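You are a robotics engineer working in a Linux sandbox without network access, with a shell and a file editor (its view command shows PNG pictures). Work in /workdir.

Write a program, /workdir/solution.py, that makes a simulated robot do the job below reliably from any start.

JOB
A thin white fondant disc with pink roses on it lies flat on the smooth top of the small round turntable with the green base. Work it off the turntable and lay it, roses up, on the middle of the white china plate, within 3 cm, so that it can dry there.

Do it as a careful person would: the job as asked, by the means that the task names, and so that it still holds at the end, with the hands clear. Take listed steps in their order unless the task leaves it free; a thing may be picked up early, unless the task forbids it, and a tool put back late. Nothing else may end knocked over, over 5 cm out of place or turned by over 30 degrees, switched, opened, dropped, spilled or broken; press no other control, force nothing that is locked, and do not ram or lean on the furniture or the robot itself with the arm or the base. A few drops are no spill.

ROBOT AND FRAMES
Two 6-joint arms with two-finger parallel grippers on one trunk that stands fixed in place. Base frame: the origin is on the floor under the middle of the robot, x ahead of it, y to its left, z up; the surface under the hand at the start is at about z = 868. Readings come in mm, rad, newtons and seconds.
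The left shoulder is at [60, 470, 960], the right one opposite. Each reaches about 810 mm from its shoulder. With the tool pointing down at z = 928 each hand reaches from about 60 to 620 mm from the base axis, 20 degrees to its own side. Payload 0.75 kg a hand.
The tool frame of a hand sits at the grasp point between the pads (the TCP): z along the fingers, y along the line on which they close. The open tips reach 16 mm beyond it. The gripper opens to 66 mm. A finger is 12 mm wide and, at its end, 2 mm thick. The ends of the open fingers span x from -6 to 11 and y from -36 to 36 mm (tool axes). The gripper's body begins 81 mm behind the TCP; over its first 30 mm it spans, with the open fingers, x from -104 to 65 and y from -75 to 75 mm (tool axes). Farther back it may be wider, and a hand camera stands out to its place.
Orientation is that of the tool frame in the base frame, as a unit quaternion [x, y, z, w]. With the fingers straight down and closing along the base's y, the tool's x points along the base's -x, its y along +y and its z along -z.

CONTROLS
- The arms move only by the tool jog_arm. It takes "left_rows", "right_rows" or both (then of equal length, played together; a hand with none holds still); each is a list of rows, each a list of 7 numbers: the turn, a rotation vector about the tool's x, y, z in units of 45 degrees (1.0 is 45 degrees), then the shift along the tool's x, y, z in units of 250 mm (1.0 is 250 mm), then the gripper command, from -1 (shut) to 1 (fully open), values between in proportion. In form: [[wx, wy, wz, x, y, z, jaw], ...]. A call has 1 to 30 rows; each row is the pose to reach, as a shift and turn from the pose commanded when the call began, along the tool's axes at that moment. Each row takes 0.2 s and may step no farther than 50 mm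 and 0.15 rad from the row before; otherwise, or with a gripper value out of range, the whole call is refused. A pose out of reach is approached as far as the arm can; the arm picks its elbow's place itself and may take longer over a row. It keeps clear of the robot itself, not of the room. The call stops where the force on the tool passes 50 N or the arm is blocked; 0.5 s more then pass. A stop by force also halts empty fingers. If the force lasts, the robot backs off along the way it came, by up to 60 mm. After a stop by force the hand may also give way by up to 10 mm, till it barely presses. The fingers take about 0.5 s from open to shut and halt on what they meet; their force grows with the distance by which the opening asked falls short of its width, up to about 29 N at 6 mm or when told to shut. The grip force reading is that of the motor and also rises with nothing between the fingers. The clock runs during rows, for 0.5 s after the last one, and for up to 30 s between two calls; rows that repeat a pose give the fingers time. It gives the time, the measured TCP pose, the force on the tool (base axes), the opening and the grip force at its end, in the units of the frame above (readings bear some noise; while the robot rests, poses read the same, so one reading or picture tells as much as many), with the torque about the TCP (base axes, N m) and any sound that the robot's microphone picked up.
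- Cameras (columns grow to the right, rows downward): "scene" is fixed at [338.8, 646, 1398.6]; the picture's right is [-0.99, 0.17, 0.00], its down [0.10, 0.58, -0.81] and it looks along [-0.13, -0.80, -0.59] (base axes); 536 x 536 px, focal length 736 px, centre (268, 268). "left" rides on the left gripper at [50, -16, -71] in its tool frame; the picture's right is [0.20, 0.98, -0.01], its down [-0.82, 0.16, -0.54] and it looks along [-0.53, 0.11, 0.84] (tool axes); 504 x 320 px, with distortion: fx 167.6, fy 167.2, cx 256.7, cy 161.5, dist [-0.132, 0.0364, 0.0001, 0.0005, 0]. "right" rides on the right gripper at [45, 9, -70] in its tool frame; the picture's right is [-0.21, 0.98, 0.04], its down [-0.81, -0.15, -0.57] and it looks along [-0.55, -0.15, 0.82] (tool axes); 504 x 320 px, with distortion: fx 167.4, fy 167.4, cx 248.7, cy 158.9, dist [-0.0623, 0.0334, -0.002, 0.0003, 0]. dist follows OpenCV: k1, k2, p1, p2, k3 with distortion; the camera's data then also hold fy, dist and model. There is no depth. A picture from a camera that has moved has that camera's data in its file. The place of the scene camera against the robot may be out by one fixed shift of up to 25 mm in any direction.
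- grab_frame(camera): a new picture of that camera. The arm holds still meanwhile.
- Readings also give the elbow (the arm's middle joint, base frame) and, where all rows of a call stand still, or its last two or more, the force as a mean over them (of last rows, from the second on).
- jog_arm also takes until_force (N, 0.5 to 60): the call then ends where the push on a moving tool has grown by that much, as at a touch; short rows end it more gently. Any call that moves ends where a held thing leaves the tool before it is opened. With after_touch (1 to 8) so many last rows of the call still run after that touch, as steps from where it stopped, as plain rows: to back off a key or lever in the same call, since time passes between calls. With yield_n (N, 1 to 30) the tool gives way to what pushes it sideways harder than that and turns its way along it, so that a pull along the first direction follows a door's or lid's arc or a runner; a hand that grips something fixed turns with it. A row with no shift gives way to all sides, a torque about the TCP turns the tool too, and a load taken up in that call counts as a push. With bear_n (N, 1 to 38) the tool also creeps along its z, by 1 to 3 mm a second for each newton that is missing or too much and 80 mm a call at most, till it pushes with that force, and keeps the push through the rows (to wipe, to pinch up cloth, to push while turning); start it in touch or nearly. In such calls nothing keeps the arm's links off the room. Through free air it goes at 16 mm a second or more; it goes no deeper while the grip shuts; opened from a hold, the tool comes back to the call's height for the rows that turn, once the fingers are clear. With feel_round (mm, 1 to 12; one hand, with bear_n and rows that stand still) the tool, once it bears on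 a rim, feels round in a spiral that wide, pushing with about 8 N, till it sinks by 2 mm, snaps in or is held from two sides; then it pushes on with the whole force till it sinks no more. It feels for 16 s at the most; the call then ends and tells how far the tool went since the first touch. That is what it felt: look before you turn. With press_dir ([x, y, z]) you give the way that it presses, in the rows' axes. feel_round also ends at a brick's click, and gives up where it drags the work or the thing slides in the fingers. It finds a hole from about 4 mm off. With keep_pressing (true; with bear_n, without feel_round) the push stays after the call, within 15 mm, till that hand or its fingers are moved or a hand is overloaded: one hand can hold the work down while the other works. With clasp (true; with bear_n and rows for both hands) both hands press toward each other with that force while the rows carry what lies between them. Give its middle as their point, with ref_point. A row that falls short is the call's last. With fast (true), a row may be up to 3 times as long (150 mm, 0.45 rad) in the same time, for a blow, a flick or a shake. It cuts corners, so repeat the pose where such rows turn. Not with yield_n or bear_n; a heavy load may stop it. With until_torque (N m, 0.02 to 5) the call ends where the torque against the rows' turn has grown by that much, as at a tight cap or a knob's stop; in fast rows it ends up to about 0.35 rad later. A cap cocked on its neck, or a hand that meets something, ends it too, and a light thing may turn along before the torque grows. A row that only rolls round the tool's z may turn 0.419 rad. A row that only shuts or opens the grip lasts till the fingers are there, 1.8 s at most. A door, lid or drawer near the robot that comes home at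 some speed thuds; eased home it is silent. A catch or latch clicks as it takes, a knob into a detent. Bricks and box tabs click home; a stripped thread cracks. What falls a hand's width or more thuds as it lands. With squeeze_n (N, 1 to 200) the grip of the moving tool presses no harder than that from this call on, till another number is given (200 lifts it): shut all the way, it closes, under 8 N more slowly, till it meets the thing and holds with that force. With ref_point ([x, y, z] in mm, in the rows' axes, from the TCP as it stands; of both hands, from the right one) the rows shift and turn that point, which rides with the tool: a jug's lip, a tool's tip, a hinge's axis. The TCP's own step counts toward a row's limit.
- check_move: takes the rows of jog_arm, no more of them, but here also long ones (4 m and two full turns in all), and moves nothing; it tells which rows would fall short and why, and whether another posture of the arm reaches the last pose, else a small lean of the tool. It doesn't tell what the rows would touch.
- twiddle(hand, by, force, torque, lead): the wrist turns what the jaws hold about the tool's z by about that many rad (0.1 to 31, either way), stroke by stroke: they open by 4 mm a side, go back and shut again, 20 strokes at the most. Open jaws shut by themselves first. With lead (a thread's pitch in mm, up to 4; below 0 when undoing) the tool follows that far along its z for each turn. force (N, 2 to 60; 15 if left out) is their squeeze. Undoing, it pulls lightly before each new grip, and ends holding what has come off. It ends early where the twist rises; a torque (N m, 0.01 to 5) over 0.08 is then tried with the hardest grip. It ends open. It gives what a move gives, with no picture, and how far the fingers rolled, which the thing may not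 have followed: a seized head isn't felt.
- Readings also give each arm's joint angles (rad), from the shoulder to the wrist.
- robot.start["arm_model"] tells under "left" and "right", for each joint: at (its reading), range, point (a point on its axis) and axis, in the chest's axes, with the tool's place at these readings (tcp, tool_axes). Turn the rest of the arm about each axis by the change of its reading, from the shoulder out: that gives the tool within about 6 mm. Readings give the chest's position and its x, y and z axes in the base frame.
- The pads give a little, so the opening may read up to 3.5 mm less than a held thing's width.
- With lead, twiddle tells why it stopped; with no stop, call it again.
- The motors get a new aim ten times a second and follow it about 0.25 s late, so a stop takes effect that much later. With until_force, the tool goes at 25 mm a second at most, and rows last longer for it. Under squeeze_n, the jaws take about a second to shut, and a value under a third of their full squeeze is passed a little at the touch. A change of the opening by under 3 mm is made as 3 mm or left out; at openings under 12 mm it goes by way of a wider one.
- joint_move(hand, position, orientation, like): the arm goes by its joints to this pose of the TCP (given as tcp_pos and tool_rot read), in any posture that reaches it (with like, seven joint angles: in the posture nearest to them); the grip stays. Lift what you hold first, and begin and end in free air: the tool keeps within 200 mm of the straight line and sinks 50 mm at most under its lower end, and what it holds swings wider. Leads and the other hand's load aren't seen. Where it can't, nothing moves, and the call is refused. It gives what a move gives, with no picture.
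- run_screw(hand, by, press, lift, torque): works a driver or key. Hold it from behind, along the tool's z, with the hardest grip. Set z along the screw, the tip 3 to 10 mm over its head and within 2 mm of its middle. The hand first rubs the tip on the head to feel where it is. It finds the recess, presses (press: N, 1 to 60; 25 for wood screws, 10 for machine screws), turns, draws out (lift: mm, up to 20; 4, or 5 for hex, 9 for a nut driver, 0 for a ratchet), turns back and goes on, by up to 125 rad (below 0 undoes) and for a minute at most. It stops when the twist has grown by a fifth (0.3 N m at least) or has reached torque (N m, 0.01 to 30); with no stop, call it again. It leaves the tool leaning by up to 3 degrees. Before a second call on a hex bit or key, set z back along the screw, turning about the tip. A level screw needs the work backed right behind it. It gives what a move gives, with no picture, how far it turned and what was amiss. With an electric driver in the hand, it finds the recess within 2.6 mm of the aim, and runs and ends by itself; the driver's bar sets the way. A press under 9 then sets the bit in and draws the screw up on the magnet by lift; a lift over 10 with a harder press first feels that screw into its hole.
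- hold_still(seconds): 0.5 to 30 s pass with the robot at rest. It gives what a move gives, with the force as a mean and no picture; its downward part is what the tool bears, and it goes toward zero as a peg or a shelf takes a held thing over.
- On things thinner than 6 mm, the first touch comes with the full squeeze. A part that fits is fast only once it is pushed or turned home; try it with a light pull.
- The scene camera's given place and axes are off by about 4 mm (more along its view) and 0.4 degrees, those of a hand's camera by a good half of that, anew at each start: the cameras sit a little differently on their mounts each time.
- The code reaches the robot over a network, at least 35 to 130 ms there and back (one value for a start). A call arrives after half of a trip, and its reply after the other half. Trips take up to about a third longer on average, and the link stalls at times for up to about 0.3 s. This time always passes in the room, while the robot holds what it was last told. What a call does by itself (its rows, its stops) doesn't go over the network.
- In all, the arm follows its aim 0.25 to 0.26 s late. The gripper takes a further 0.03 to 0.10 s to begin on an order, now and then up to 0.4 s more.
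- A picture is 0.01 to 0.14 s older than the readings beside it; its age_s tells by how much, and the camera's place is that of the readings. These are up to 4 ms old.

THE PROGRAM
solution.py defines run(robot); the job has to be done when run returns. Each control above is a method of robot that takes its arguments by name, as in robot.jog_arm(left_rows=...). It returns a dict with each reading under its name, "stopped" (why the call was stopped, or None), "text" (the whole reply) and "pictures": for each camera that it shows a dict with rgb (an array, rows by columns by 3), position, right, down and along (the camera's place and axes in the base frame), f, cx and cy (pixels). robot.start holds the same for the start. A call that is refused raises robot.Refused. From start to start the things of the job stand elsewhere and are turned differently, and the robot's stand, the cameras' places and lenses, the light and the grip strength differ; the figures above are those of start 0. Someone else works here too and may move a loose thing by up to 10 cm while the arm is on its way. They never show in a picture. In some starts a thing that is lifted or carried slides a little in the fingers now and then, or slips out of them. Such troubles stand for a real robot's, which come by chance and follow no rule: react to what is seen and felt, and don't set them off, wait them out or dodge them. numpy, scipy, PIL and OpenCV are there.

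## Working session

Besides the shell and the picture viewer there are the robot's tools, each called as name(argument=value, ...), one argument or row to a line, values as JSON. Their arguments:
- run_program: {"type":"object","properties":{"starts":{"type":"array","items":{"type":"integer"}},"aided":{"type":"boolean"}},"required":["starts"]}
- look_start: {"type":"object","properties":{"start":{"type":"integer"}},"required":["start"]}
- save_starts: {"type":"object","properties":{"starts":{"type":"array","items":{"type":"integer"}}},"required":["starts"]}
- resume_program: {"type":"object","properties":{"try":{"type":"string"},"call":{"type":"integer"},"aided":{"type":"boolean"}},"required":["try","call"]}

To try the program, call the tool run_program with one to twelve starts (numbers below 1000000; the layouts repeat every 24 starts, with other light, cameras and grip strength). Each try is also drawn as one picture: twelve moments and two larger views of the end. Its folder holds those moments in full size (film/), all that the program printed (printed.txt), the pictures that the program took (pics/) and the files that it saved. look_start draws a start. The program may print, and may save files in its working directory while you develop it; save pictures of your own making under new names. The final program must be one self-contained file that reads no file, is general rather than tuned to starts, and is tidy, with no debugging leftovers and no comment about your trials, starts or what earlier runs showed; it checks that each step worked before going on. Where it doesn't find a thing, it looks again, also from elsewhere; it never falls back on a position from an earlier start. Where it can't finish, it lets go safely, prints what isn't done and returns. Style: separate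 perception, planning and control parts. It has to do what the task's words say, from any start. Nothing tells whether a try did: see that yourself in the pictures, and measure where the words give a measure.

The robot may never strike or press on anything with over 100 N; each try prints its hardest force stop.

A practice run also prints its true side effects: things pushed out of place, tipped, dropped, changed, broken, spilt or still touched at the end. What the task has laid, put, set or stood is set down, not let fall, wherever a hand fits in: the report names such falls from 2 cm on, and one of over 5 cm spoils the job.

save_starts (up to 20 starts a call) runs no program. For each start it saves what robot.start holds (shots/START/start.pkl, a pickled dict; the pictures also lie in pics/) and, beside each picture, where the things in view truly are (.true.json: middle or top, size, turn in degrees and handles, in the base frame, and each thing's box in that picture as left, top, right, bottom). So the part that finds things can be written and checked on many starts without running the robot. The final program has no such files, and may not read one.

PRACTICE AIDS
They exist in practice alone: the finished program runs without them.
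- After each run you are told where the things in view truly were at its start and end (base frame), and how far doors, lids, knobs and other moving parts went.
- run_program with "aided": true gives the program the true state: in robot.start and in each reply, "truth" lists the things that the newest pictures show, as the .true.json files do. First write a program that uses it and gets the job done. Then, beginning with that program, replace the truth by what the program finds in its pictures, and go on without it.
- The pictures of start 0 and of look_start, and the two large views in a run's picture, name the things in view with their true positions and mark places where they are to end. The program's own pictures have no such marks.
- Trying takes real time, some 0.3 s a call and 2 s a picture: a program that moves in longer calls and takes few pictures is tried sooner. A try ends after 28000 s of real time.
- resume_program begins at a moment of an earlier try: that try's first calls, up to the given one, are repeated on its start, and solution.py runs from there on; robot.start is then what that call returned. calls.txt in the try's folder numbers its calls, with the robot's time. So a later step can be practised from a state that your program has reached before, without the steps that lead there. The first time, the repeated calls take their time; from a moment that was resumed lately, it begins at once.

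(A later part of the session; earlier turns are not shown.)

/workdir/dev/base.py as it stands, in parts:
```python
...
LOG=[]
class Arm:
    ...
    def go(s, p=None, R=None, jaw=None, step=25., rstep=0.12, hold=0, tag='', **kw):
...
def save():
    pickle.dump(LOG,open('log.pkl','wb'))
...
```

```bash
cd /workdir; ls runs/003_start0 runs/003_start0/*/; cut -c1-260 runs/003_start0/printed.txt; head -20 runs/003_start0/calls.txt | cut -c1-200
```

```text
runs/003_start0:
calls.txt
film
film.png
log.pkl
pics
printed.txt
solution.py

runs/003_start0/film/:
00_0s.png
01_4s.png
02_5s.png
03_10s.png
04_15s.png
05_20s.png
06_23s.png
07_28s.png
08_33s.png
09_38s.png
10_44s.png
11_44s.png

runs/003_start0/pics/:
000_left.json
000_left.png
000_right.json
000_right.png
000_scene.json
000_scene.png
002_right.json
002_right.png
004_right.json
004_right.png
005_scene.json
005_scene.png
007_right.json
007_right.png
008_scene.json
008_scene.png
026_right.json
026_right.png
027_scene.json
027_scene.png
[{'name': 'pink rose topper', 'centre': [360.0, -76.0, 917.0], 'size': [72.0, 71.0, 4.0], 'yaw': -70.0, 'tilt': 0, 'foot_top_z': [915.0, 919.0]}, {'name': 'side plate', 'centre': [335.0, 161.0, 878.0], 'size': [214.0, 211.0, 20.0], 'yaw': 1.0, 'tilt': 0, 'foot
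 t 1.8 cmd [ 346.2  -75.7 1036.9] read [ 345.3  -75.8 1037.2] err [-0.9 -0.1  0.3] rerr [-0.1  0.2 -0. ] F [2.6 5.1 3.3] T [-0.38, 0.17, -0.01] gap 0.0 22.4 stop None
time_s: 1.8
left_tcp_pos: [297.9, 193.3, 1116.2]
left_tool_rot: [0.0, 1.0, 0.005, -0.004]
left_wrist_force: [3.1, -4.0, 5.1]
left_mean force: [3.07, -2.86, 3.63]
left_ft_torque: [0.11, 0.28, -0.07]
left_finger_gap: 65.9
left_gripper_force: 0.1
left_joint angles: [0.86, 0.045, 0.0, 1.326, -0.002, 1.782, 0.86]
left_elbow: [107.9, 414.0, 1256.9]
right_tcp_pos: [345.3, -75.8, 1037.2]
right_tool_rot: [-0.001, 1.0, -0.007, -0.006]
right_wrist_force: [2.6, 5.1, 3.3]
right_mean force: [-0.44, -0.06, 0.25]
right_ft_torque: [-0.38, 0.17, -0.01]
right_finger_gap: 0.0
right_gripper_force: 22.4
right_joint angles: [0.944, 0.487, 0.0, 0.951, 0.002, 1.721, 0.941]
right_elbow: [173.0, -313.9, 1197.1]
right joints allow a turn about the tool's z of: [2.094, -3.84]
chest position: [0.0, -0.1, 960.0]
chest axes: [[1.0, 0.0, 0.0], [0.0, 1.0, 0.0], [0.0, 0.0, 1.0]] dict_keys(['stopped', 'text', 'time_s', 'left_tcp_pos', 'left_tool_rot', 'left_wrist_force', 'left_mean force', 'left_ft_torque', 'left_finger_gap', 'left_gripper_force', 'left_joint angles', 'lef
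taken dict_keys(['stopped', 'text', 'taken', 'truth', 'pictures']) dict_keys(['right'])
[{'name': 'pink rose topper', 'centre': [360.0, -76.0, 917.0], 'size': [72.0, 71.0, 4.0], 'yaw': -70.0, 'tilt': 0, 'foot_top_z': [915.0, 919.0]}, {'name': 'side plate', 'centre': [335.0, 161.0, 878.0], 'size': [214.0, 211.0, 20.0], 'yaw': 1.0, 'tilt': 0, 'foot
 t 3.4 cmd [425. -88. 990.] read [423.  -88.1 993.3] err [-2.  -0.1  3.3] rerr [-0.1  0.2 -0.3] F [-20.1 -20.9  -8.1] T [-0.09, 0.09, -0.03] gap 0.0 22.6 stop None
 t 4.8 cmd [425. -88. 950.] read [423.9 -87.4 951. ] err [-1.1  0.6  1. ] rerr [-0.2  0.3 -0.3] F [10.9 13.3  6.1] T [-0.29, 0.24, -0.06] gap 0.0 22.4 stop None
 t 6.3 cmd [425. -88. 948.] read [424.6 -86.9 949.4] err [-0.4  1.1  1.4] rerr [ 0.   0.1 -0.3] F [ 9.6 12.4  6.1] T [-0.35, 0.32, -0.05] gap 0.0 22.7 stop None
 t 7.6 cmd [425. -88. 946.] read [424.8 -86.6 948.5] err [-0.2  1.4  2.5] rerr [ 0.   0.  -0.3] F [ 8.2 10.3  7.2] T [-0.36, 0.32, -0.03] gap 0.0 22.5 stop None
 t 8.9 cmd [425. -88. 944.] read [424.7 -86.9 946.1] err [-0.3  1.1  2.1] rerr [ 0.   0.1 -0.3] F [ 8.9 10.4  6.3] T [-0.35, 0.35, -0.01] gap 0.0 22.7 stop None
 t 10.2 cmd [425. -88. 942.] read [424.7 -86.8 946. ] err [-0.3  1.2  4. ] rerr [ 0.   0.1 -0.3] F [2.1 2.4 4.2] T [-0.36, 0.31, 0.0] gap 0.0 23.2 stop None
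 t 11.4 cmd [425. -88. 940.] read [425.4 -86.1 945.6] err [0.4 1.9 5.6] rerr [ 0.2 -0.1 -0.3] F [6.5 7.3 4.9] T [-0.38, 0.31, -0.02] gap 0.0 22.7 stop None
 t 12.7 cmd [425. -88. 938.] read [425.5 -85.8 943.7] err [0.5 2.2 5.7] rerr [ 0.3 -0.2 -0.3] F [6.6 8.4 7.2] T [-0.32, 0.34, -0.03] gap 0.0 23.2 stop None
 t 13.9 cmd [425. -88. 936.] read [425.3 -86.1 942.1] err [0.3 1.9 6.1] rerr [ 0.3 -0.2 -0.3] F [7.2 7.8 7.3] T [-0.35, 0.32, -0.05] gap 0.0 22.8 stop None
 t 15.2 cmd [425. -88. 934.] read [425.5 -85.8 940.8] err [0.5 2.2 6.8] rerr [ 0.3 -0.2 -0.3] F [5.7 8.  6.7] T [-0.35, 0.32, -0.06] gap 0.0 22.1 stop None
 t 16.5 cmd [425. -88. 932.] read [425.5 -85.8 938.3] err [0.5 2.2 6.3] rerr [ 0.3 -0.3 -0.3] F [6.4 7.3 7.2] T [-0.32, 0.38, -0.02] gap 0.0 23.0 stop None
 t 17.7 cmd [425. -88. 930.] read [425.2 -86.  936.6] err [0.2 2.  6.6] rerr [ 0.3 -0.3 -0.3] F [5.3 7.6 6.7] T [-0.35, 0.35, -0.02] gap 0.0 22.6 stop None
 t 19.0 cmd [425. -88. 928.] read [425.9 -85.8 935.8] err [0.9 2.2 7.8] rerr [ 0.3 -0.3 -0.3] F [3.4 6.  7.3] T [-0.4, 0.33, -0.01] gap 0.0 22.2 stop None
 t 20.2 cmd [425. -88. 926.] read [424.8 -86.7 932.2] err [-0.2  1.3  6.2] rerr [ 0.2 -0.2 -0.3] F [2.6 3.9 4.4] T [-0.3, 0.32, -0.04] gap 0.0 22.6 stop None
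 t 21.5 cmd [425. -88. 924.] read [425.1 -86.4 931.1] err [0.1 1.6 7.1] rerr [ 0.3 -0.2 -0.3] F [4.7 7.5 6.8] T [-0.35, 0.33, -0.08] gap 0.0 22.4 stop None
 t 22.8 cmd [425. -88. 922.] read [425.1 -86.4 930.6] err [0.1 1.6 8.6] rerr [ 0.3 -0.2 -0.2] F [6.2 7.1 8.6] T [-0.42, 0.32, -0.02] gap 0.0 22.7 stop None
 t 24.3 cmd [425. -88. 924.] read [425.1 -86.4 930.6] err [0.1 1.6 6.6] rerr [ 0.3 -0.2 -0.2] F [4.3 5.3 6.9] T [-0.16, 0.14, -0.02] gap 0.0 23.2 stop None
 t 25.5 cmd [425. -88. 926.] read [425.1 -86.4 930.6] err [0.1 1.6 4.6] rerr [ 0.3 -0.2 -0.2] F [-2.  -1.8  2.4] T [0.29, -0.27, 0.02] gap 0.0 22.6 stop None
 t 26.8 cmd [425. -88. 928.] read [424.8 -87.  930.4] err [-0.2  1.   2.4] rerr [ 0.2 -0.2 -0.3] F [-9.  -8.5 -1.6] T [0.38, -0.28, -0.05] gap 0.0 22.5 stop None
 t 28.1 cmd [425. -88. 930.] read [424.7 -88.1 930.6] err [-0.3 -0.1  0.6] rerr [ 0.1 -0.1 -0.3] F [-12.  -12.4  -4.4] T [0.41, -0.27, -0.05] gap 0.0 22.5 stop None
 t 29.3 cmd [425. -88. 932.] read [424.2 -88.6 931.8] err [-0.8 -0.6 -0.2] rerr [-0.2  0.1 -0.3] F [-16.4 -17.2  -5.8] T [0.35, -0.36, -0.02] gap 0.0 22.5 stop None
 t 30.6 cmd [425. -88. 934.] read [424.3 -88.2 933.9] err [-0.7 -0.2 -0.1] rerr [-0.1  0.1 -0.3] F [-4.1 -5.9 -1.7] T [0.14, -0.23, 0.03] gap 0.0 22.6 stop None
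 t 31.8 cmd [425. -88. 936.] read [423.8 -88.7 934.9] err [-1.2 -0.7 -1.1] rerr [-0.3  0.2 -0.3] F [-14.9 -15.8  -6.7] T [0.29, -0.34, 0.02] gap 0.0 22.1 stop None
 t 33.1 cmd [425. -88. 938.] read [424.3 -88.3 938.1] err [-0.7 -0.3  0.1] rerr [-0.2  0.2 -0.3] F [-15.6 -16.4  -7. ] T [0.31, -0.36, -0.01] gap 0.0 23.0 stop None
 t 34.4 cmd [425. -88. 940.] read [423.9 -88.7 938.1] err [-1.1 -0.7 -1.9] rerr [-0.3  0.3 -0.3] F [-13.1 -14.4  -6.8] T [0.28, -0.33, -0.01] gap 0.0 23.2 stop None
 t 35.6 cmd [425. -88. 942.] read [423.8 -88.9 940. ] err [-1.2 -0.9 -2. ] rerr [-0.5  0.3 -0.3] F [-15.8 -15.5  -7.3] T [0.28, -0.34, 0.01] gap 0.0 22.2 stop None
 t 36.9 cmd [425. -88. 944.] read [424.1 -88.4 942. ] err [-0.9 -0.4 -2. ] rerr [-0.3  0.3 -0.3] F [-4.2 -4.5 -2.3] T [0.14, -0.2, -0.01] gap 0.0 22.8 stop None
 t 38.1 cmd [425. -88. 946.] read [423.6 -89.1 942.1] err [-1.4 -1.1 -3.9] rerr [-0.5  0.5 -0.3] F [-14.2 -14.6  -7.3] T [0.29, -0.35, 0.0] gap 0.0 22.5 stop None
 t 39.4 cmd [425. -88. 948.] read [424.2 -88.7 946.4] err [-0.8 -0.7 -1.6] rerr [-0.5  0.3 -0.3] F [-15.  -14.9  -8.3] T [0.33, -0.38, 0.0] gap 0.0 23.4 stop None
 t 40.4 cmd [425. -88. 960.] read [424.4 -88.4 957.3] err [-0.6 -0.4 -2.7] rerr [-0.5  0.3 -0.3] F [-14.  -15.8  -7.5] T [0.3, -0.37, 0.0] gap 0.0 22.8 stop None
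 t 41.7 cmd [425. -88. 915.] read [425.3 -87.4 958.4] err [ 0.3  0.6 43.4] rerr [-0.1  0.1 -0.3] F [-0.4 -0.4 -1.3] T [0.26, -0.33, -0.01] gap 0.0 23.0 stop stopped in row 3 (right hand): the force on the tool changed by as much as was asked; the commanded pos
time_s: 41.7
left_tcp_pos: [297.9, 193.3, 1116.2]
left_tool_rot: [0.0, 1.0, 0.005, -0.004]
left_wrist_force: [2.7, -2.6, 4.5]
left_ft_torque: [0.08, 0.21, -0.05]
left_finger_gap: 65.9
left_gripper_force: 0.1
left_joint angles: [0.86, 0.045, 0.0, 1.326, -0.002, 1.782, 0.86]
left_elbow: [107.9, 414.0, 1256.9]
right_tcp_pos: [425.3, -87.4, 958.4]
right_tool_rot: [0.003, 1.0, -0.001, -0.001]
right_wrist_force: [-0.4, -0.4, -1.3]
right_ft_torque: [0.26, -0.33, -0.01]
right_finger_gap: 0.0
right_gripper_force: 23.0
right_joint angles: [0.808, 0.653, 0.0, 0.93, 0.0, 1.56, 0.813]
right_elbow: [218.0, -304.0, 1162.1]
right joints allow a turn about the tool's z of: [2.094, -3.84]
chest position: [0.0, -0.1, 960.0]
chest axes: [[1.0, 0.0, 0.0], [0.0, 1.0, 0.0], [0.0, 0.0, 1.0]]
stopped in row 3 (right hand): the force on the tool changed by as much as was asked; the commanded pose now lies on the row's line, as far along as the tool got
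time_s: 42.9
left_tcp_pos: [297.9, 193.3, 1116.2]
left_tool_rot: [0.0, 1.0, 0.005, -0.004]
left_wrist_force: [3.1, -3.4, 3.9]
left_mean force: [3.4, -2.99, 4.15]
left_ft_torque: [0.08, 0.2, -0.02]
left_finger_gap: 65.9
left_gripper_force: 0.1
left_joint angles: [0.86, 0.045, 0.0, 1.326, -0.002, 1.782, 0.86]
left_elbow: [107.9, 414.0, 1256.9]
right_tcp_pos: [425.2, -87.5, 958.4]
right_tool_rot: [0.003, 1.0, -0.001, -0.001]
right_wrist_force: [-5.6, -6.2, -3.3]
right_mean force: [-4.1, -4.23, -2.73]
right_ft_torque: [0.31, -0.35, 0.0]
right_finger_gap: 0.0
right_gripper_force: 23.3
right_joint angles: [0.808, 0.653, 0.0, 0.93, 0.0, 1.562, 0.813]
right_elbow: [218.0, -304.0, 1162.1]
right joints allow a turn about the tool's z of: [2.094, -3.84]
chest position: [0.0, -0.1, 960.0]
chest axes: [[1.0, 0.0, 0.0], [0.0, 1.0, 0.0], [0.0, 0.0, 1.0]]
time_s: 44.2
left_tcp_pos: [297.9, 193.3, 1116.2]
left_tool_rot: [0.0, 1.0, 0.005, -0.004]
left_wrist_force: [3.0, -3.5, 3.5]
left_mean force: [3.5, -3.24, 4.16]
left_ft_torque: [0.09, 0.19, -0.03]
left_finger_gap: 65.9
left_gripper_force: 0.2
left_joint angles: [0.86, 0.045, 0.0, 1.326, -0.002, 1.782, 0.86]
left_elbow: [107.9, 414.0, 1256.9]
right_tcp_pos: [424.3, -88.1, 985.6]
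right_tool_rot: [0.003, 1.0, -0.001, -0.001]
right_wrist_force: [-17.4, -19.1, -9.5]
right_mean force: [-16.63, -18.13, -8.67]
right_ft_torque: [0.33, -0.36, 0.0]
right_finger_gap: 0.0
right_gripper_force: 23.1
right_joint angles: [0.808, 0.653, 0.0, 0.843, 0.0, 1.651, 0.813]
right_elbow: [218.0, -304.0, 1162.1]
right joints allow a turn about the tool's z of: [2.094, -3.84]
chest position: [0.0, -0.1, 960.0]
chest axes: [[1.0, 0.0, 0.0], [0.0, 1.0, 0.0], [0.0, 0.0, 1.0]]
{'stopped': None, 'text': 'right hand would fall short: row 2 (row 2: the arm is stretched; short by 717.0 mm and 0.0 rad; no clear posture reaches the last pose from here)', 'right hand would fall short': 'row 2 (row 2: the arm is stretched; short by 717.0 mm
1 1.8 s jog_arm
2 1.9 s grab_frame
3 3.4 s jog_arm
4 3.6 s grab_frame
5 3.7 s grab_frame
6 4.8 s jog_arm
7 4.9 s grab_frame
8 5.1 s grab_frame
9 6.3 s jog_arm
10 7.6 s jog_arm
11 8.9 s jog_arm
12 10.2 s jog_arm
13 11.4 s jog_arm
14 12.7 s jog_arm
15 13.9 s jog_arm
16 15.2 s jog_arm
17 16.5 s jog_arm
18 17.7 s jog_arm
19 19.0 s jog_arm
20 20.2 s jog_arm
```

View /workdir/runs/003_start0/film.png

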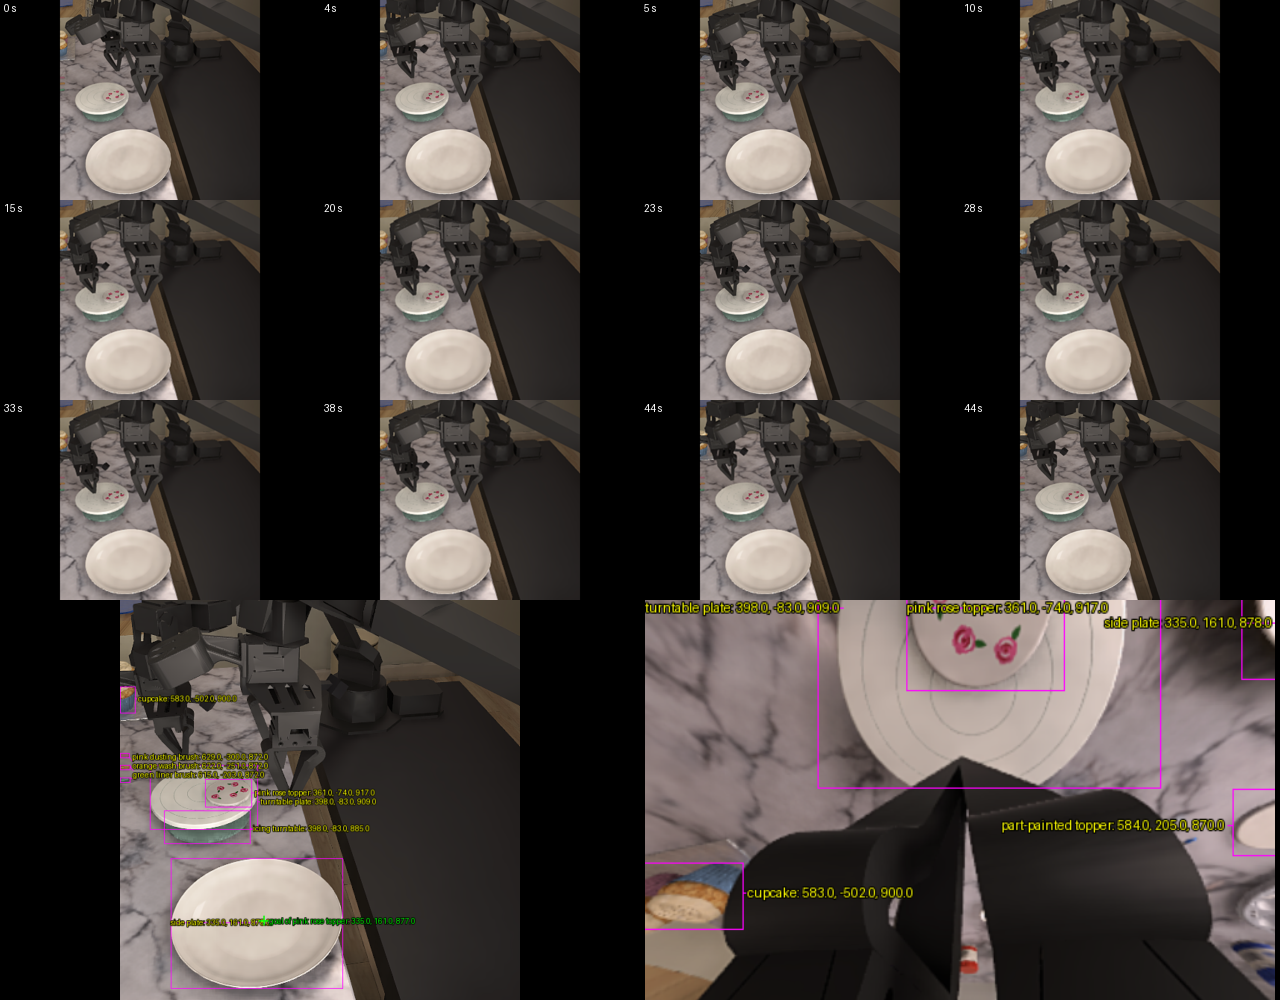

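```bash
cd /workdir; cat > dev/mont.py <<'E'
import sys,glob
from PIL import Image, ImageDraw
def mont(files,out,cols=3,scale=1.0,crop=None):
    ims=[]
    for f in files:
        im=Image.open(f).convert('RGB') if isinstance(f,str) else f
        if crop and im.size[1]>400: im=im.crop(crop); im=im.resize((504,int(504*im.size[1]/im.size[0])),Image.BICUBIC)
        im=im.resize((int(im.size[0]*scale),int(im.size[1]*scale)),Image.BICUBIC)
        if isinstance(f,str): ImageDraw.Draw(im).text((3,3),'/'.join(f.split('/')[-3::2]),fill=(255,255,0))
        ims.append(im)
    w=max(i.size[0] for i in ims);h=max(i.size[1] for i in ims)
    M=Image.new('RGB',(w*cols,h*((len(ims)+cols-1)//cols)))
    for k,i in enumerate(ims): M.paste(i,(w*(k%cols),h*(k//cols)))
    M.save(out)
if __name__=='__main__':
    a=sys.argv[1:]
    crop=None
    if a[0].startswith('crop='): crop=tuple(map(int,a[0][5:].split(','))); a=a[1:]
    mont(a[2:],'/workdir/dev/v.png',int(a[0]),float(a[1]),crop)
E
python3 dev/mont.py crop=20,180,220,320 3 1.2 runs/003_start0/pics/0{04,07,26}_right.png runs/003_start0/pics/0{05,08,27}_scene.png
```

```text
(no output)
```

View /workdir/dev/v.png

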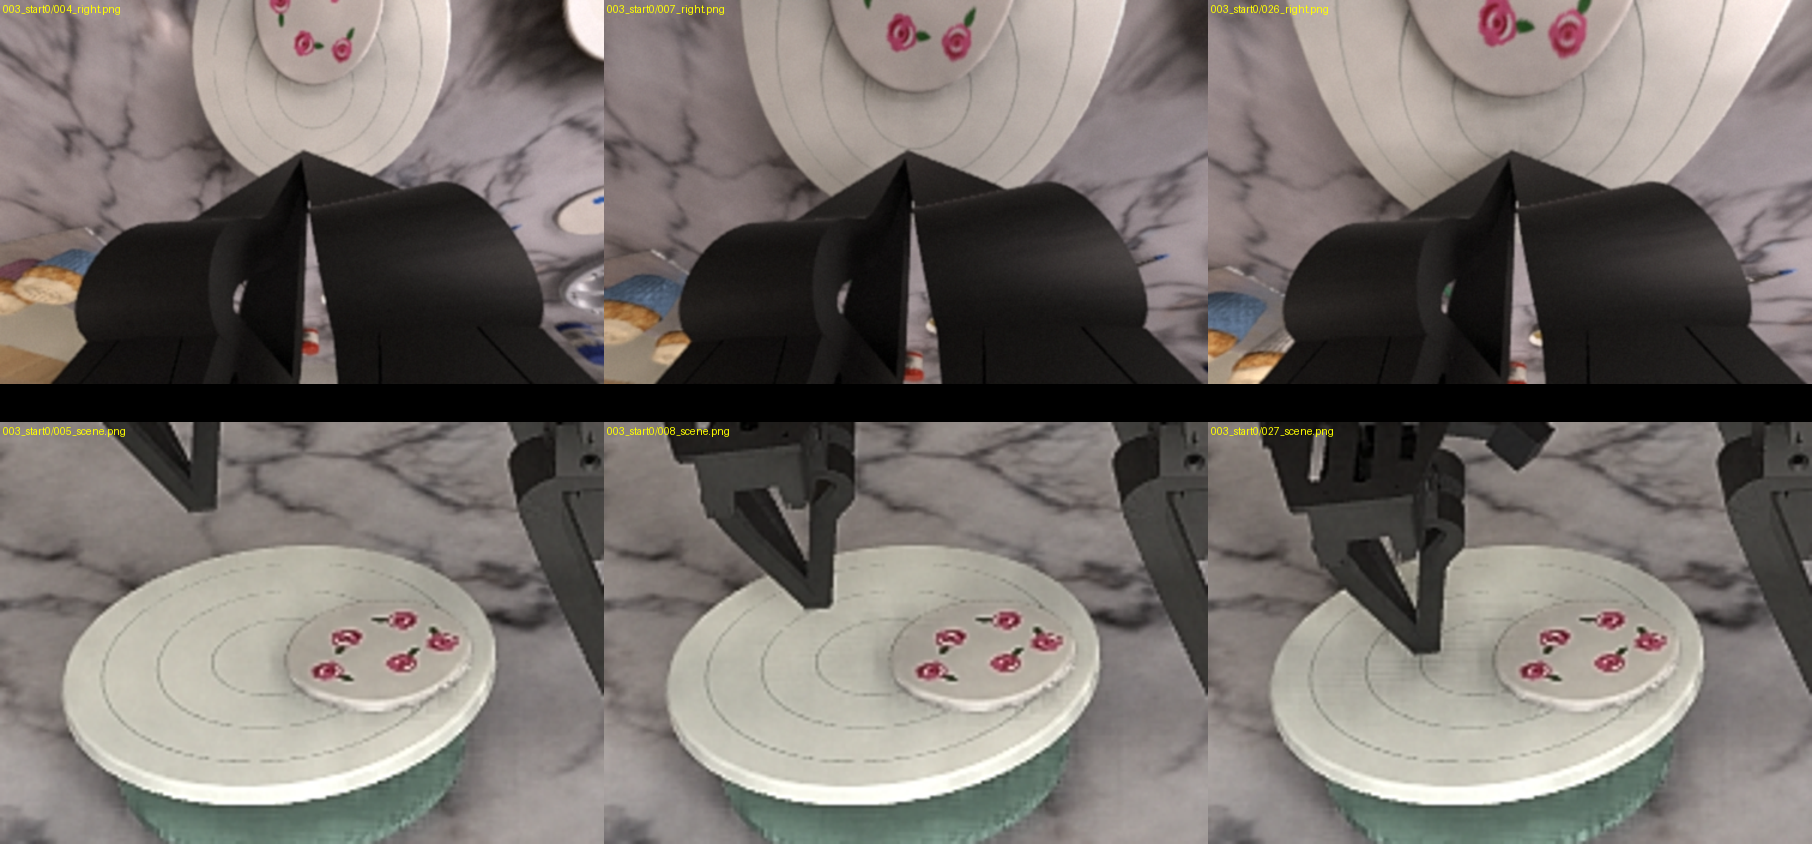

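```bash
cd /workdir; cat > dev/kin.py <<'E'
import numpy as np
from scipy.spatial.transform import Rotation as Rot
def rotm(v):
    v=np.asarray(v,float); a=np.sqrt(v@v)
    if a<1e-12: return np.eye(3)
    x,y,z=v/a; K=np.array([[0,-z,y],[z,0,-x],[-y,x,0]])
    return np.eye(3)+np.sin(a)*K+(1-np.cos(a))*K@K
def rotv(R): return Rot.from_matrix(R).as_rotvec()
class Kin:
    def __init__(s,start,side):
        m=start['arm_model'][side]; o=np.array(start['chest position'],float)
        s.idx=[i for i,a in enumerate(m['axis']) if np.linalg.norm(a)>0.5]
        s.at=np.array(m['at'])[s.idx]; s.rng=np.array(m['range'])[s.idx]
        s.pt=np.array(m['point'])[s.idx]+o; s.ax=np.array(m['axis'])[s.idx]; s.ax/=np.linalg.norm(s.ax,axis=1)[:,None]
        s.tcp=np.array(m['tcp'])+o; s.R0=Rot.from_matrix(np.array(m['tool_axes']).T).as_matrix()
    def fk(s,q):
        R=np.eye(3);t=np.zeros(3);P=[];A=[]
        for i in range(6):
            P.append(R@s.pt[i]+t);A.append(R@s.ax[i])
            Ri=rotm(s.ax[i]*(q[i]-s.at[i])); t=t+R@(s.pt[i]-Ri@s.pt[i]); R=R@Ri
        p=R@s.tcp+t; P=np.array(P);A=np.array(A)
        J=np.vstack([np.cross(A,p-P).T,A.T])
        return p,R@s.R0,J,P
    def ik(s,p,R,q,it=30):
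        q=np.array(q,float); W=np.array([1,1,1,200,200,200.])
        for _ in range(it):
            a,B,J,_=s.fk(q); e=np.r_[p-a,rotv(R@B.T)]*W
            if np.linalg.norm(e)<0.2: return q,True
            J=J*W[:,None]; d=np.linalg.solve(J.T@J+25*np.eye(6),J.T@e)
            d*=min(1,0.4/np.abs(d).max()); q=np.clip(q+d,s.rng[:,0],s.rng[:,1])
        return q,False
def side_pose(heading,pitch,up):
    """fingers along heading, pitched down, tool y up (+1) or down (-1)"""
    h=np.array([np.cos(heading),np.sin(heading),0]); Z=np.array([0,0,1.])
    z=h*np.cos(pitch)-Z*np.sin(pitch); y=up*(h*np.sin(pitch)+Z*np.cos(pitch))
    return np.column_stack([np.cross(y,z),y,z])
def down_pose(xaz,lean=0.):
    """fingers down, tool x along azimuth xaz; lean>0 points the fingers toward +x tool"""
    x=np.array([np.cos(xaz),np.sin(xaz),0]); z=np.array([0,0,-1.])
    return np.column_stack([x,np.cross(z,x),z])@rotm([0,lean,0])
E
cat > dev/reach.py <<'E'
import sys;sys.path.insert(0,'/workdir/dev')
from kin import *
import pickle,json
np.set_printoptions(precision=2,suppress=True,linewidth=200)
def things(s):
    T={}
    for c in ['scene','left','right']:
        for t in json.load(open(f'/workdir/shots/{s}/pics/000_{c}.true.json'))['things']: T[t['name']]=t
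    return T
def path(k,q,p,R,n=12):
    a,B,_,_=k.fk(q); w=rotv(R@B.T); ok=True;mn=9
    for i in range(1,n+1):
        q,o=k.ik(a+(p-a)*i/n,rotm(w*i/n)@B,q); ok&=o; mn=min(mn,abs(q[4]))
    return q,ok,mn
if __name__=='__main__':
  for s in [0,2,3,5,10,11,14,16,18,23]:
    d=pickle.load(open(f'/workdir/shots/{s}/start.pkl','rb'));T=things(s)
    c=np.array(T['turntable plate']['centre']);pl=np.array(T['side plate']['centre'])
    side='left' if c[1]>0 else 'right';k=Kin(d,side)
    print(s,side,c,pl)
    for up in (1,-1):
      for hd in (-30,0,20,40):
        h=np.radians(hd);u=np.array([np.cos(h),np.sin(h),0])
        q,ok0,_=path(k,k.at,c+[0,0,100],down_pose(h+np.pi))
        q,ok,mn=path(k,q,c-110*u+[0,0,15],side_pose(h,np.radians(28),up))
        q2,ok2,mn2=path(k,q,pl-35*u+[0,0,35],side_pose(h,np.radians(38),up))
        print('  ',up,hd,ok,round(mn,2),q,k.fk(q)[3][4].round(),'|',ok2,round(mn2,2),q2)
E
python3 dev/reach.py
```

```text
0 right [398. -83. 909.] [335. 161. 878.]
   1 -30 False 1.18 [ 1.4   0.81  1.13 -0.99  1.69  3.05] [ 150.   60. 1018.] | False 1.73 [ 1.43  1.04  0.43 -0.76  1.82  3.05]
   1 0 False 0.74 [ 1.44  0.38  1.92 -1.27  1.16  3.05] [ 112.  -83. 1018.] | False 1.17 [ 1.44  1.06  0.43 -0.88  1.45  3.05]
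   1 20 False 0.4 [ 1.34  0.15  2.29 -1.66  0.83  3.05] [ 129. -181. 1018.] | False 0.83 [ 1.41  0.94  0.8  -0.9   1.06  2.96]
   1 40 True 0.07 [ 1.04 -0.    2.52  0.64 -0.52  1.16] [ 179. -267. 1018.] | True 0.45 [ 1.32  0.73  1.22  2.21 -0.61 -0.32]
   -1 -30 True 1.69 [ 1.4   0.81  1.13 -0.99  1.69  0.49] [ 150.   60. 1018.] | False 1.72 [ 1.43  1.22  0.18 -0.79  1.87  0.21]
   -1 0 True 1.16 [ 1.44  0.38  1.92 -1.27  1.16  0.63] [ 112.  -83. 1018.] | False 1.17 [ 1.44  1.05  0.47 -0.88  1.44 -0.07]
   -1 20 True 0.83 [ 1.34  0.15  2.29 -1.66  0.83  0.76] [ 129. -181. 1018.] | True 0.83 [ 1.41  0.94  0.8  -0.91  1.06 -0.19]
   -1 40 True 0.42 [ 1.04 -0.    2.52 -2.49  0.52  1.15] [ 178. -267. 1018.] | True 0.45 [ 1.32  0.73  1.22 -0.93  0.61 -0.32]
2 right [ 434. -100.  882.] [437. 141. 848.]
   1 -30 False 1.07 [ 1.33  0.81  1.21 -1.01  1.58  3.05] [186.  43. 991.] | False 1.61 [ 1.29  1.04  0.43 -0.8   1.67  3.05]
   1 0 False 0.61 [ 1.34  0.42  1.98 -1.37  1.07  3.05] [ 148. -100.  991.] | False 1.07 [ 1.28  1.06  0.51 -0.87  1.26  3.02]
   1 20 False 0.26 [ 1.2   0.22  2.33 -1.89  0.77  3.05] [ 165. -198.  991.] | False 0.73 [ 1.23  1.01  0.77 -0.88  0.9   2.86]
   1 40 False 0.15 [ 0.88  0.11  2.54  3.05  0.6  -1.72] [ 210. -289.  987.] | False 0.33 [ 1.21  0.77  1.52  3.05  0.39 -2.85]
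   -1 -30 True 1.59 [ 1.33  0.81  1.21 -1.01  1.59  0.53] [186.  43. 991.] | False 1.61 [ 1.28  1.03  0.54 -0.77  1.63  0.28]
   -1 0 True 1.07 [ 1.34  0.42  1.98 -1.37  1.07  0.71] [ 148. -100.  991.] | False 1.06 [ 1.28  1.05  0.56 -0.88  1.24 -0.11]
   -1 20 True 0.74 [ 1.2   0.22  2.33 -1.89  0.78  0.92] [ 165. -198.  991.] | True 0.7 [ 1.23  1.01  0.77 -0.88  0.9  -0.29]
   -1 40 True 0.35 [ 0.88  0.11  2.51 -2.85  0.58  1.41] [ 215. -284.  991.] | True 0.32 [ 1.13  0.83  1.13 -0.84  0.46 -0.51]
3 right [383. -69. 804.] [334. 138. 775.]
   1 -30 False 0.96 [ 1.43  1.04  1.05 -0.96  1.63  3.05] [135.  74. 913.] | False 1.66 [ 1.43  1.22  0.03 -0.84  1.85  2.99]
   1 0 False 0.54 [ 1.48  0.67  1.87 -1.35  1.12  3.05] [ 97. -69. 913.] | False 1.13 [ 1.44  1.22  0.03 -0.9   1.64  2.84]
   1 20 False 0.23 [ 1.39  0.51  2.26 -1.88  0.93  3.05] [ 114. -167.  913.] | False 0.84 [ 1.4   1.    1.05 -1.08  0.89  3.05]
   1 40 False 0.13 [ 1.13  0.43  2.59  3.05  0.97 -1.63] [ 151. -275.  910.] | False 0.52 [ 1.38  0.79  1.73  3.05  0.54 -2.35]
   -1 -30 True 1.41 [ 1.43  1.04  1.05 -0.96  1.63  0.63] [135.  74. 913.] | False 1.66 [ 1.42  1.04  0.51 -0.75  1.7   0.43]
   -1 0 True 1.12 [ 1.48  0.67  1.87 -1.35  1.12  0.89] [ 97. -69. 913.] | False 1.12 [ 1.44  1.22  0.03 -0.9   1.64 -0.3 ]
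   -1 20 True 0.8 [ 1.39  0.51  2.26 -1.88  0.93  1.17] [ 114. -167.  913.] | True 0.81 [ 1.4   1.    1.05 -1.08  0.89  0.12]
   -1 40 True 0.48 [ 1.13  0.44  2.5  -2.66  0.9   1.46] [ 164. -253.  913.] | True 0.47 [ 1.32  0.84  1.39 -1.36  0.49  0.18]
5 right [504. -92. 971.] [480. 136. 934.]
   1 -30 False 2.03 [ 1.21  1.22  0.03 -1.32  2.03  2.45] [ 267.   80. 1099.] | False 1.86 [ 1.23  1.22  0.03 -0.81  1.86  2.93]
   1 0 False 2.2 [ 1.12  1.22  0.03 -1.33  2.2   1.  ] [ 318.   58. 1099.] | False 1.46 [ 1.21  1.22  0.03 -0.79  1.46  2.69]
   1 20 False 2.2 [ 0.63  1.22  0.03 -0.35  2.2   0.3 ] [ 535. -124. 1099.] | False 1.19 [ 1.15  1.19  0.12 -0.66  1.19  2.42]
   1 40 False 2.2 [0.76 1.22 0.03 0.5  2.2  3.05] [ 486.  -66. 1100.] | False 0.63 [ 1.06  0.8   0.89 -0.48  0.63  2.2 ]
   -1 -30 False 1.97 [ 1.21  1.22  0.03 -1.32  2.03 -0.7 ] [ 267.   80. 1099.] | False 1.88 [ 1.23  1.22  0.03 -0.81  1.88 -0.02]
   -1 0 False 2.18 [ 1.17  1.22  0.03 -1.43  2.18 -2.05] [ 287.   72. 1099.] | False 1.46 [ 1.21  1.22  0.03 -0.79  1.46 -0.45]
   -1 20 False 2.2 [ 0.64  1.22  0.03 -0.41  2.2  -2.9 ] [ 532. -120. 1099.] | False 1.19 [ 1.15  1.2   0.12 -0.66  1.19 -0.72]
   -1 40 False 2.2 [ 0.71  1.22  0.03 -0.63  2.2  -3.05] [ 506.  -87. 1099.] | False 1.86 [ 1.06  1.22  0.03 -0.29  1.86 -1.43]
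10 left [ 394.  397. 1038.] [ 385.  667. 1002.]
   1 -30 False 0.81 [-0.69 -0.84  2.6   1.12  1.16 -3.05] [ 146.  540. 1147.] | False 1.22 [-1.08 -0.03  1.95  0.93  1.38 -3.05]
   1 0 True 1.01 [ 0.99 -0.96  2.64 -1.07  1.01 -0.18] [ 108.  397. 1147.] | False 0.51 [-0.98 -0.34  2.26  0.99  0.9  -3.05]
   1 20 True 1.4 [ 1.21 -0.53  2.45 -1.11  1.4   0.3 ] [ 125.  299. 1147.] | True 0.41 [-0.74 -0.5   2.38  0.69  0.49 -2.45]
   1 40 True 1.61 [ 1.15 -0.18  2.15 -1.01  1.61  0.49] [ 175.  213. 1147.] | True 0.45 [-0.39 -0.51  2.39 -0.59  0.45 -0.84]
   -1 -30 True 1.16 [-0.68 -0.84  2.6   1.12  1.16 -0.01] [ 146.  540. 1147.] | True 1.22 [-1.08 -0.03  1.95  0.93  1.38 -0.29]
   -1 0 True 0.72 [ 0.99 -0.96  2.64 -1.06  1.01  2.96] [ 108.  397. 1147.] | True 0.51 [-0.98 -0.34  2.26  0.99  0.9   0.07]
   -1 20 False 1.01 [ 1.21 -0.53  2.45 -1.11  1.4   3.05] [ 125.  299. 1147.] | True 0.4 [-0.74 -0.5   2.38  0.69  0.49  0.69]
   -1 40 False 1.24 [ 1.15 -0.18  2.15 -1.02  1.61  3.05] [ 175.  213. 1147.] | False 0.44 [-0.39 -0.51  2.39 -0.58  0.44  2.3 ]
11 right [501. -48. 816.] [427. 159. 788.]
   1 -30 False 1.98 [ 1.24  1.22  0.03 -1.23  1.98  2.69] [ 250.   86. 1099.] | False 1.6 [ 1.31  1.04  0.48 -0.81  1.6   3.05]
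   1 0 False 2.19 [ 1.2   1.22  0.03 -1.39  2.2   1.19] [ 274.   77. 1099.] | False 1.24 [ 1.3   1.13  0.43 -0.9   1.24  3.05]
   1 20 False 2.2 [ 0.72  1.22  0.03 -0.4   2.2   0.42] [ 503.  -84. 1099.] | False 1.58 [ 1.25  1.22  0.03 -0.67  1.58  2.23]
   1 40 False 2.19 [0.83 1.22 0.03 0.5  2.2  3.05] [ 458.  -38. 1099.] | False 2.01 [ 1.16  1.22  0.03 -0.41  2.08  1.66]
   -1 -30 False 1.9 [ 1.24  1.22  0.03 -1.23  1.98 -0.45] [ 250.   86. 1099.] | False 1.61 [ 1.3   1.04  0.48 -0.76  1.61  0.33]
   -1 0 False 2.01 [ 1.22  1.22  0.03 -1.42  2.15 -1.94] [ 263.   81. 1099.] | False 1.24 [ 1.3   1.13  0.43 -0.89  1.24 -0.07]
   -1 20 False 2.11 [ 0.84  1.22  0.03 -0.74  2.2  -2.88] [ 452.  -32. 1099.] | False 1.58 [ 1.25  1.22  0.03 -0.67  1.58 -0.91]
   -1 40 False 2.17 [ 0.96  1.22  0.03 -0.33  2.2  -1.  ] [ 397.   11. 1099.] | False 2.08 [ 1.16  1.22  0.03 -0.42  2.08 -1.48]
14 right [ 470. -386. 1004.] [ 427. -170.  966.]
   1 -30 False 0.91 [ 0.95 -0.13  2.23 -1.18  1.25  3.05] [ 222. -243. 1113.] | False 1.27 [ 1.1   0.35  1.55 -0.92  1.41  3.05]
   1 0 False 0.38 [ 0.6  -0.61  2.62 -1.34  0.53  3.05] [ 184. -386. 1113.] | False 0.6 [ 1.04  0.06  1.97 -1.06  0.89  3.05]
   1 20 True 0.41 [-0.1  -0.64  2.64  1.31  0.41  0.06] [ 201. -484. 1113.] | True 0.1 [ 0.9  -0.09  2.14 -1.06  0.49  2.94]
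   1 40 True 1.02 [-0.48 -0.34  2.44  1.29  1.02 -0.34] [ 251. -570. 1113.] | True 0.17 [ 0.68 -0.14  2.2   0.11  0.17  1.45]
   -1 -30 True 1.25 [ 0.95 -0.13  2.23 -1.18  1.25  0.45] [ 222. -243. 1113.] | True 1.27 [ 1.1   0.35  1.54 -0.92  1.41  0.29]
   -1 0 True 0.53 [ 0.6  -0.61  2.62 -1.35  0.53  0.05] [ 184. -386. 1113.] | True 0.6 [ 1.04  0.06  1.97 -1.06  0.89  0.09]
   -1 20 False 0.3 [-0.1  -0.64  2.64  1.31  0.41 -3.05] [ 201. -484. 1113.] | True 0.1 [ 0.9  -0.08  2.14 -1.06  0.49 -0.21]
   -1 40 False 0.7 [-0.48 -0.34  2.44  1.29  1.02 -3.05] [ 251. -570. 1113.] | True 0.17 [ 0.68 -0.14  2.2   0.09  0.17 -1.68]
16 right [ 391. -226.  948.] [408.  40. 913.]
   1 -30 False 1.07 [ 1.36  0.31  1.86 -1.    1.53  3.05] [ 143.  -83. 1057.] | False 1.54 [ 1.28  1.04  0.43 -0.87  1.78  3.05]
   1 0 False 0.68 [ 1.39 -0.09  2.43 -1.31  1.11  3.05] [ 105. -226. 1057.] | False 1.08 [ 1.27  0.72  1.1  -0.95  1.18  3.05]
   1 20 False 0.31 [ 1.17 -0.4   2.71 -1.66  0.7   3.05] [ 122. -324. 1057.] | False 0.71 [ 1.21  0.52  1.47 -1.03  0.77  3.05]
   1 40 True 0.26 [ 0.49 -0.55  2.81  2.37  0.26 -0.91] [ 172. -410. 1057.] | False 0.22 [ 1.17  0.36  1.95  3.05  0.36 -2.76]
   -1 -30 True 1.53 [ 1.36  0.31  1.86 -1.    1.53  0.67] [ 143.  -83. 1057.] | False 1.53 [ 1.28  1.04  0.43 -0.87  1.79  0.12]
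   -1 0 True 1.12 [ 1.39 -0.09  2.43 -1.31  1.12  0.66] [ 105. -226. 1057.] | True 1.07 [ 1.27  0.72  1.1  -0.95  1.19  0.02]
   -1 20 True 0.71 [ 1.17 -0.4   2.71 -1.66  0.71  0.59] [ 122. -324. 1057.] | True 0.69 [ 1.21  0.52  1.47 -1.03  0.77 -0.07]
   -1 40 True 0.04 [ 0.49 -0.55  2.81 -0.77 -0.26 -0.92] [ 172. -410. 1057.] | False 0.22 [ 1.09  0.4   1.67  2.14 -0.37 -3.05]
18 right [ 434. -149. 1024.] [475. 121. 985.]
   1 -30 False 1.34 [ 1.31  0.47  1.33 -1.03  1.68  3.05] [ 186.   -6. 1133.] | False 1.7 [ 1.23  1.21  0.03 -0.83  1.93  2.92]
   1 0 False 2.2 [ 1.01  1.22  0.03 -1.31  2.2   0.34] [ 371.   29. 1099.] | False 1.52 [ 1.21  1.17  0.03 -0.79  1.52  2.63]
   1 20 False 0.52 [ 1.13 -0.27  2.3  -1.34  0.69  3.05] [ 165. -247. 1133.] | False 0.7 [ 1.15  0.97  0.39 -0.67  1.15  2.45]
   1 40 False 2.2 [0.67 1.22 0.03 1.11 2.2  3.05] [ 520. -104. 1099.] | False 1.63 [ 1.05  1.22  0.03 -0.3   1.95  1.68]
   -1 -30 True 1.69 [ 1.31  0.47  1.33 -1.03  1.69  0.32] [ 186.   -6. 1133.] | False 1.7 [ 1.23  1.21  0.03 -0.83  1.94 -0.07]
   -1 0 False 2.12 [ 1.3   1.22  0.03 -1.7   2.12 -2.35] [ 217.   96. 1099.] | False 1.52 [ 1.21  1.17  0.03 -0.79  1.52 -0.51]
   -1 20 True 0.69 [ 1.13 -0.27  2.3  -1.34  0.69  0.14] [ 165. -247. 1133.] | True 0.7 [ 1.15  0.98  0.38 -0.67  1.16 -0.7 ]
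   -1 40 False 2.2 [ 0.8   1.22  0.03 -1.15  2.2  -3.05] [ 468.  -47. 1099.] | False 0.71 [ 1.05  0.7   0.9  -0.43  0.71 -1.01]
23 right [ 548. -265.  934.] [494.  65. 895.]
   1 -30 False 0.87 [ 0.97  0.41  1.76 -1.19  1.24  3.05] [ 300. -122. 1043.] | False 1.28 [ 1.17  1.04  0.43 -0.84  1.65  3.05]
   1 0 False 0.33 [ 0.79  0.06  2.3  -1.74  0.69  3.05] [ 262. -265. 1043.] | True 0.73 [ 1.15  1.02  0.59 -0.87  1.21  2.9 ]
   1 20 False 0.12 [ 0.45 -0.06  2.47  3.05  0.36 -1.77] [ 276. -365. 1040.] | False 0.35 [ 1.22  0.59  1.8   3.05  0.64 -2.6 ]
   1 40 True 0.58 [ 0.08  0.01  2.37  1.93  0.58 -0.75] [ 329. -449. 1043.] | False 0.08 [ 1.02  0.59  1.59  3.05  0.19 -3.05]
   -1 -30 True 1.24 [ 0.97  0.41  1.76 -1.19  1.24  0.51] [ 300. -122. 1043.] | False 1.27 [ 1.17  1.04  0.43 -0.83  1.66  0.09]
   -1 0 True 0.69 [ 0.79  0.06  2.3  -1.74  0.69  0.67] [ 262. -265. 1043.] | True 0.72 [ 1.15  1.02  0.59 -0.87  1.22 -0.24]
   -1 20 True 0.25 [ 0.46 -0.06  2.46 -2.86  0.35  1.35] [ 279. -363. 1043.] | True 0.35 [ 1.08  0.74  1.13 -0.9   0.73 -0.32]
   -1 40 False 0.22 [ 0.08  0.01  2.37  1.93  0.58 -3.05] [ 329. -449. 1043.] | False 0.05 [ 0.96  0.63  1.34  2.49 -0.35 -3.05]
```

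```bash
cd /workdir; cat dev/base.py dev/kin.py > solution.py; cat >> solution.py <<'E'
def thing(r,n):
    for t in r.get('truth') or []:
        if t['name']==n: return t
def run(robot):
    st=robot.start
    d=np.array(thing(st,'pink rose topper')['centre']); pl=np.array(thing(st,'side plate')['centre'])
    side='left' if d[1]>0 else 'right'; other='right' if side=='left' else 'left'
    a=Arm(robot,side); b=Arm(robot,other)
    sh=np.array([60,470 if side=='left' else -470.]); sho=sh*[1,-1]
    if np.linalg.norm(b.p[:2]-pl[:2])<350:
        v=b.p[:2]-sho; v*=260/np.linalg.norm(v)
        b.go(np.r_[sho+v,max(b.p[2],1120)+30],step=35)
    def look(tag,scene=False):
        r=robot.grab_frame(camera=side); LOG.append((tag,side,r,a.last))
        if scene: LOG.append((tag,'scene',robot.grab_frame(camera='scene'),a.last))
        return r
    h=np.radians(15 if side=='right' and d[1]>-250 else -15); u=np.array([np.cos(h),np.sin(h),0])
    dist=np.linalg.norm(d[:2]-sh)
    lean=np.radians(25 if dist>500 else 15)
    R=down_pose(h+np.pi,-lean)
    a.go(a.p+[0,0,max(0,d[2]+130-a.p[2])])
    a.go(d-R[:,2]*150+u*15,R,step=35); r=look('high',True)
    c=np.array(thing(r,'turntable plate')['centre']); c[2]=thing(r,'pink rose topper')['foot_top_z'][0]
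    n=np.array([-u[1],u[0],0])
    a.go(c-R[:,2]*150+u*15-n*60); look('high2')
    a.go(c-R[:,2]*100+u*15); look('mid')
    a.go(c-R[:,2]*60+u*30); look('low')
    a.go(c-R[:,2]*36+u*70,jaw=0); look('low2')
    a.go(c-R[:,2]*36+u*20); look('low3')
    a.go(c-R[:,2]*36-u*35); look('low4',True)
    a.go(c-u*100+[0,0,90])
    R2=side_pose(h,np.radians(30),-1)
    a.go(c-u*110+[0,0,70],R2,jaw=0.3); look('side1',True)
    a.go(c-u*135+[0,0,25]); look('side2',True)
    a.go(c-u*110+[0,0,70])
    h2=np.radians(35 if h>0 else -10); u2=np.array([np.cos(h2),np.sin(h2),0])
    a.go(pl-u2*40+[0,0,100],side_pose(h2,np.radians(38),-1)); look('plate1',True)
    a.go(pl-u2*40+[0,0,55]); look('plate2',True)
    save()
E
```

```text
(no output)
```

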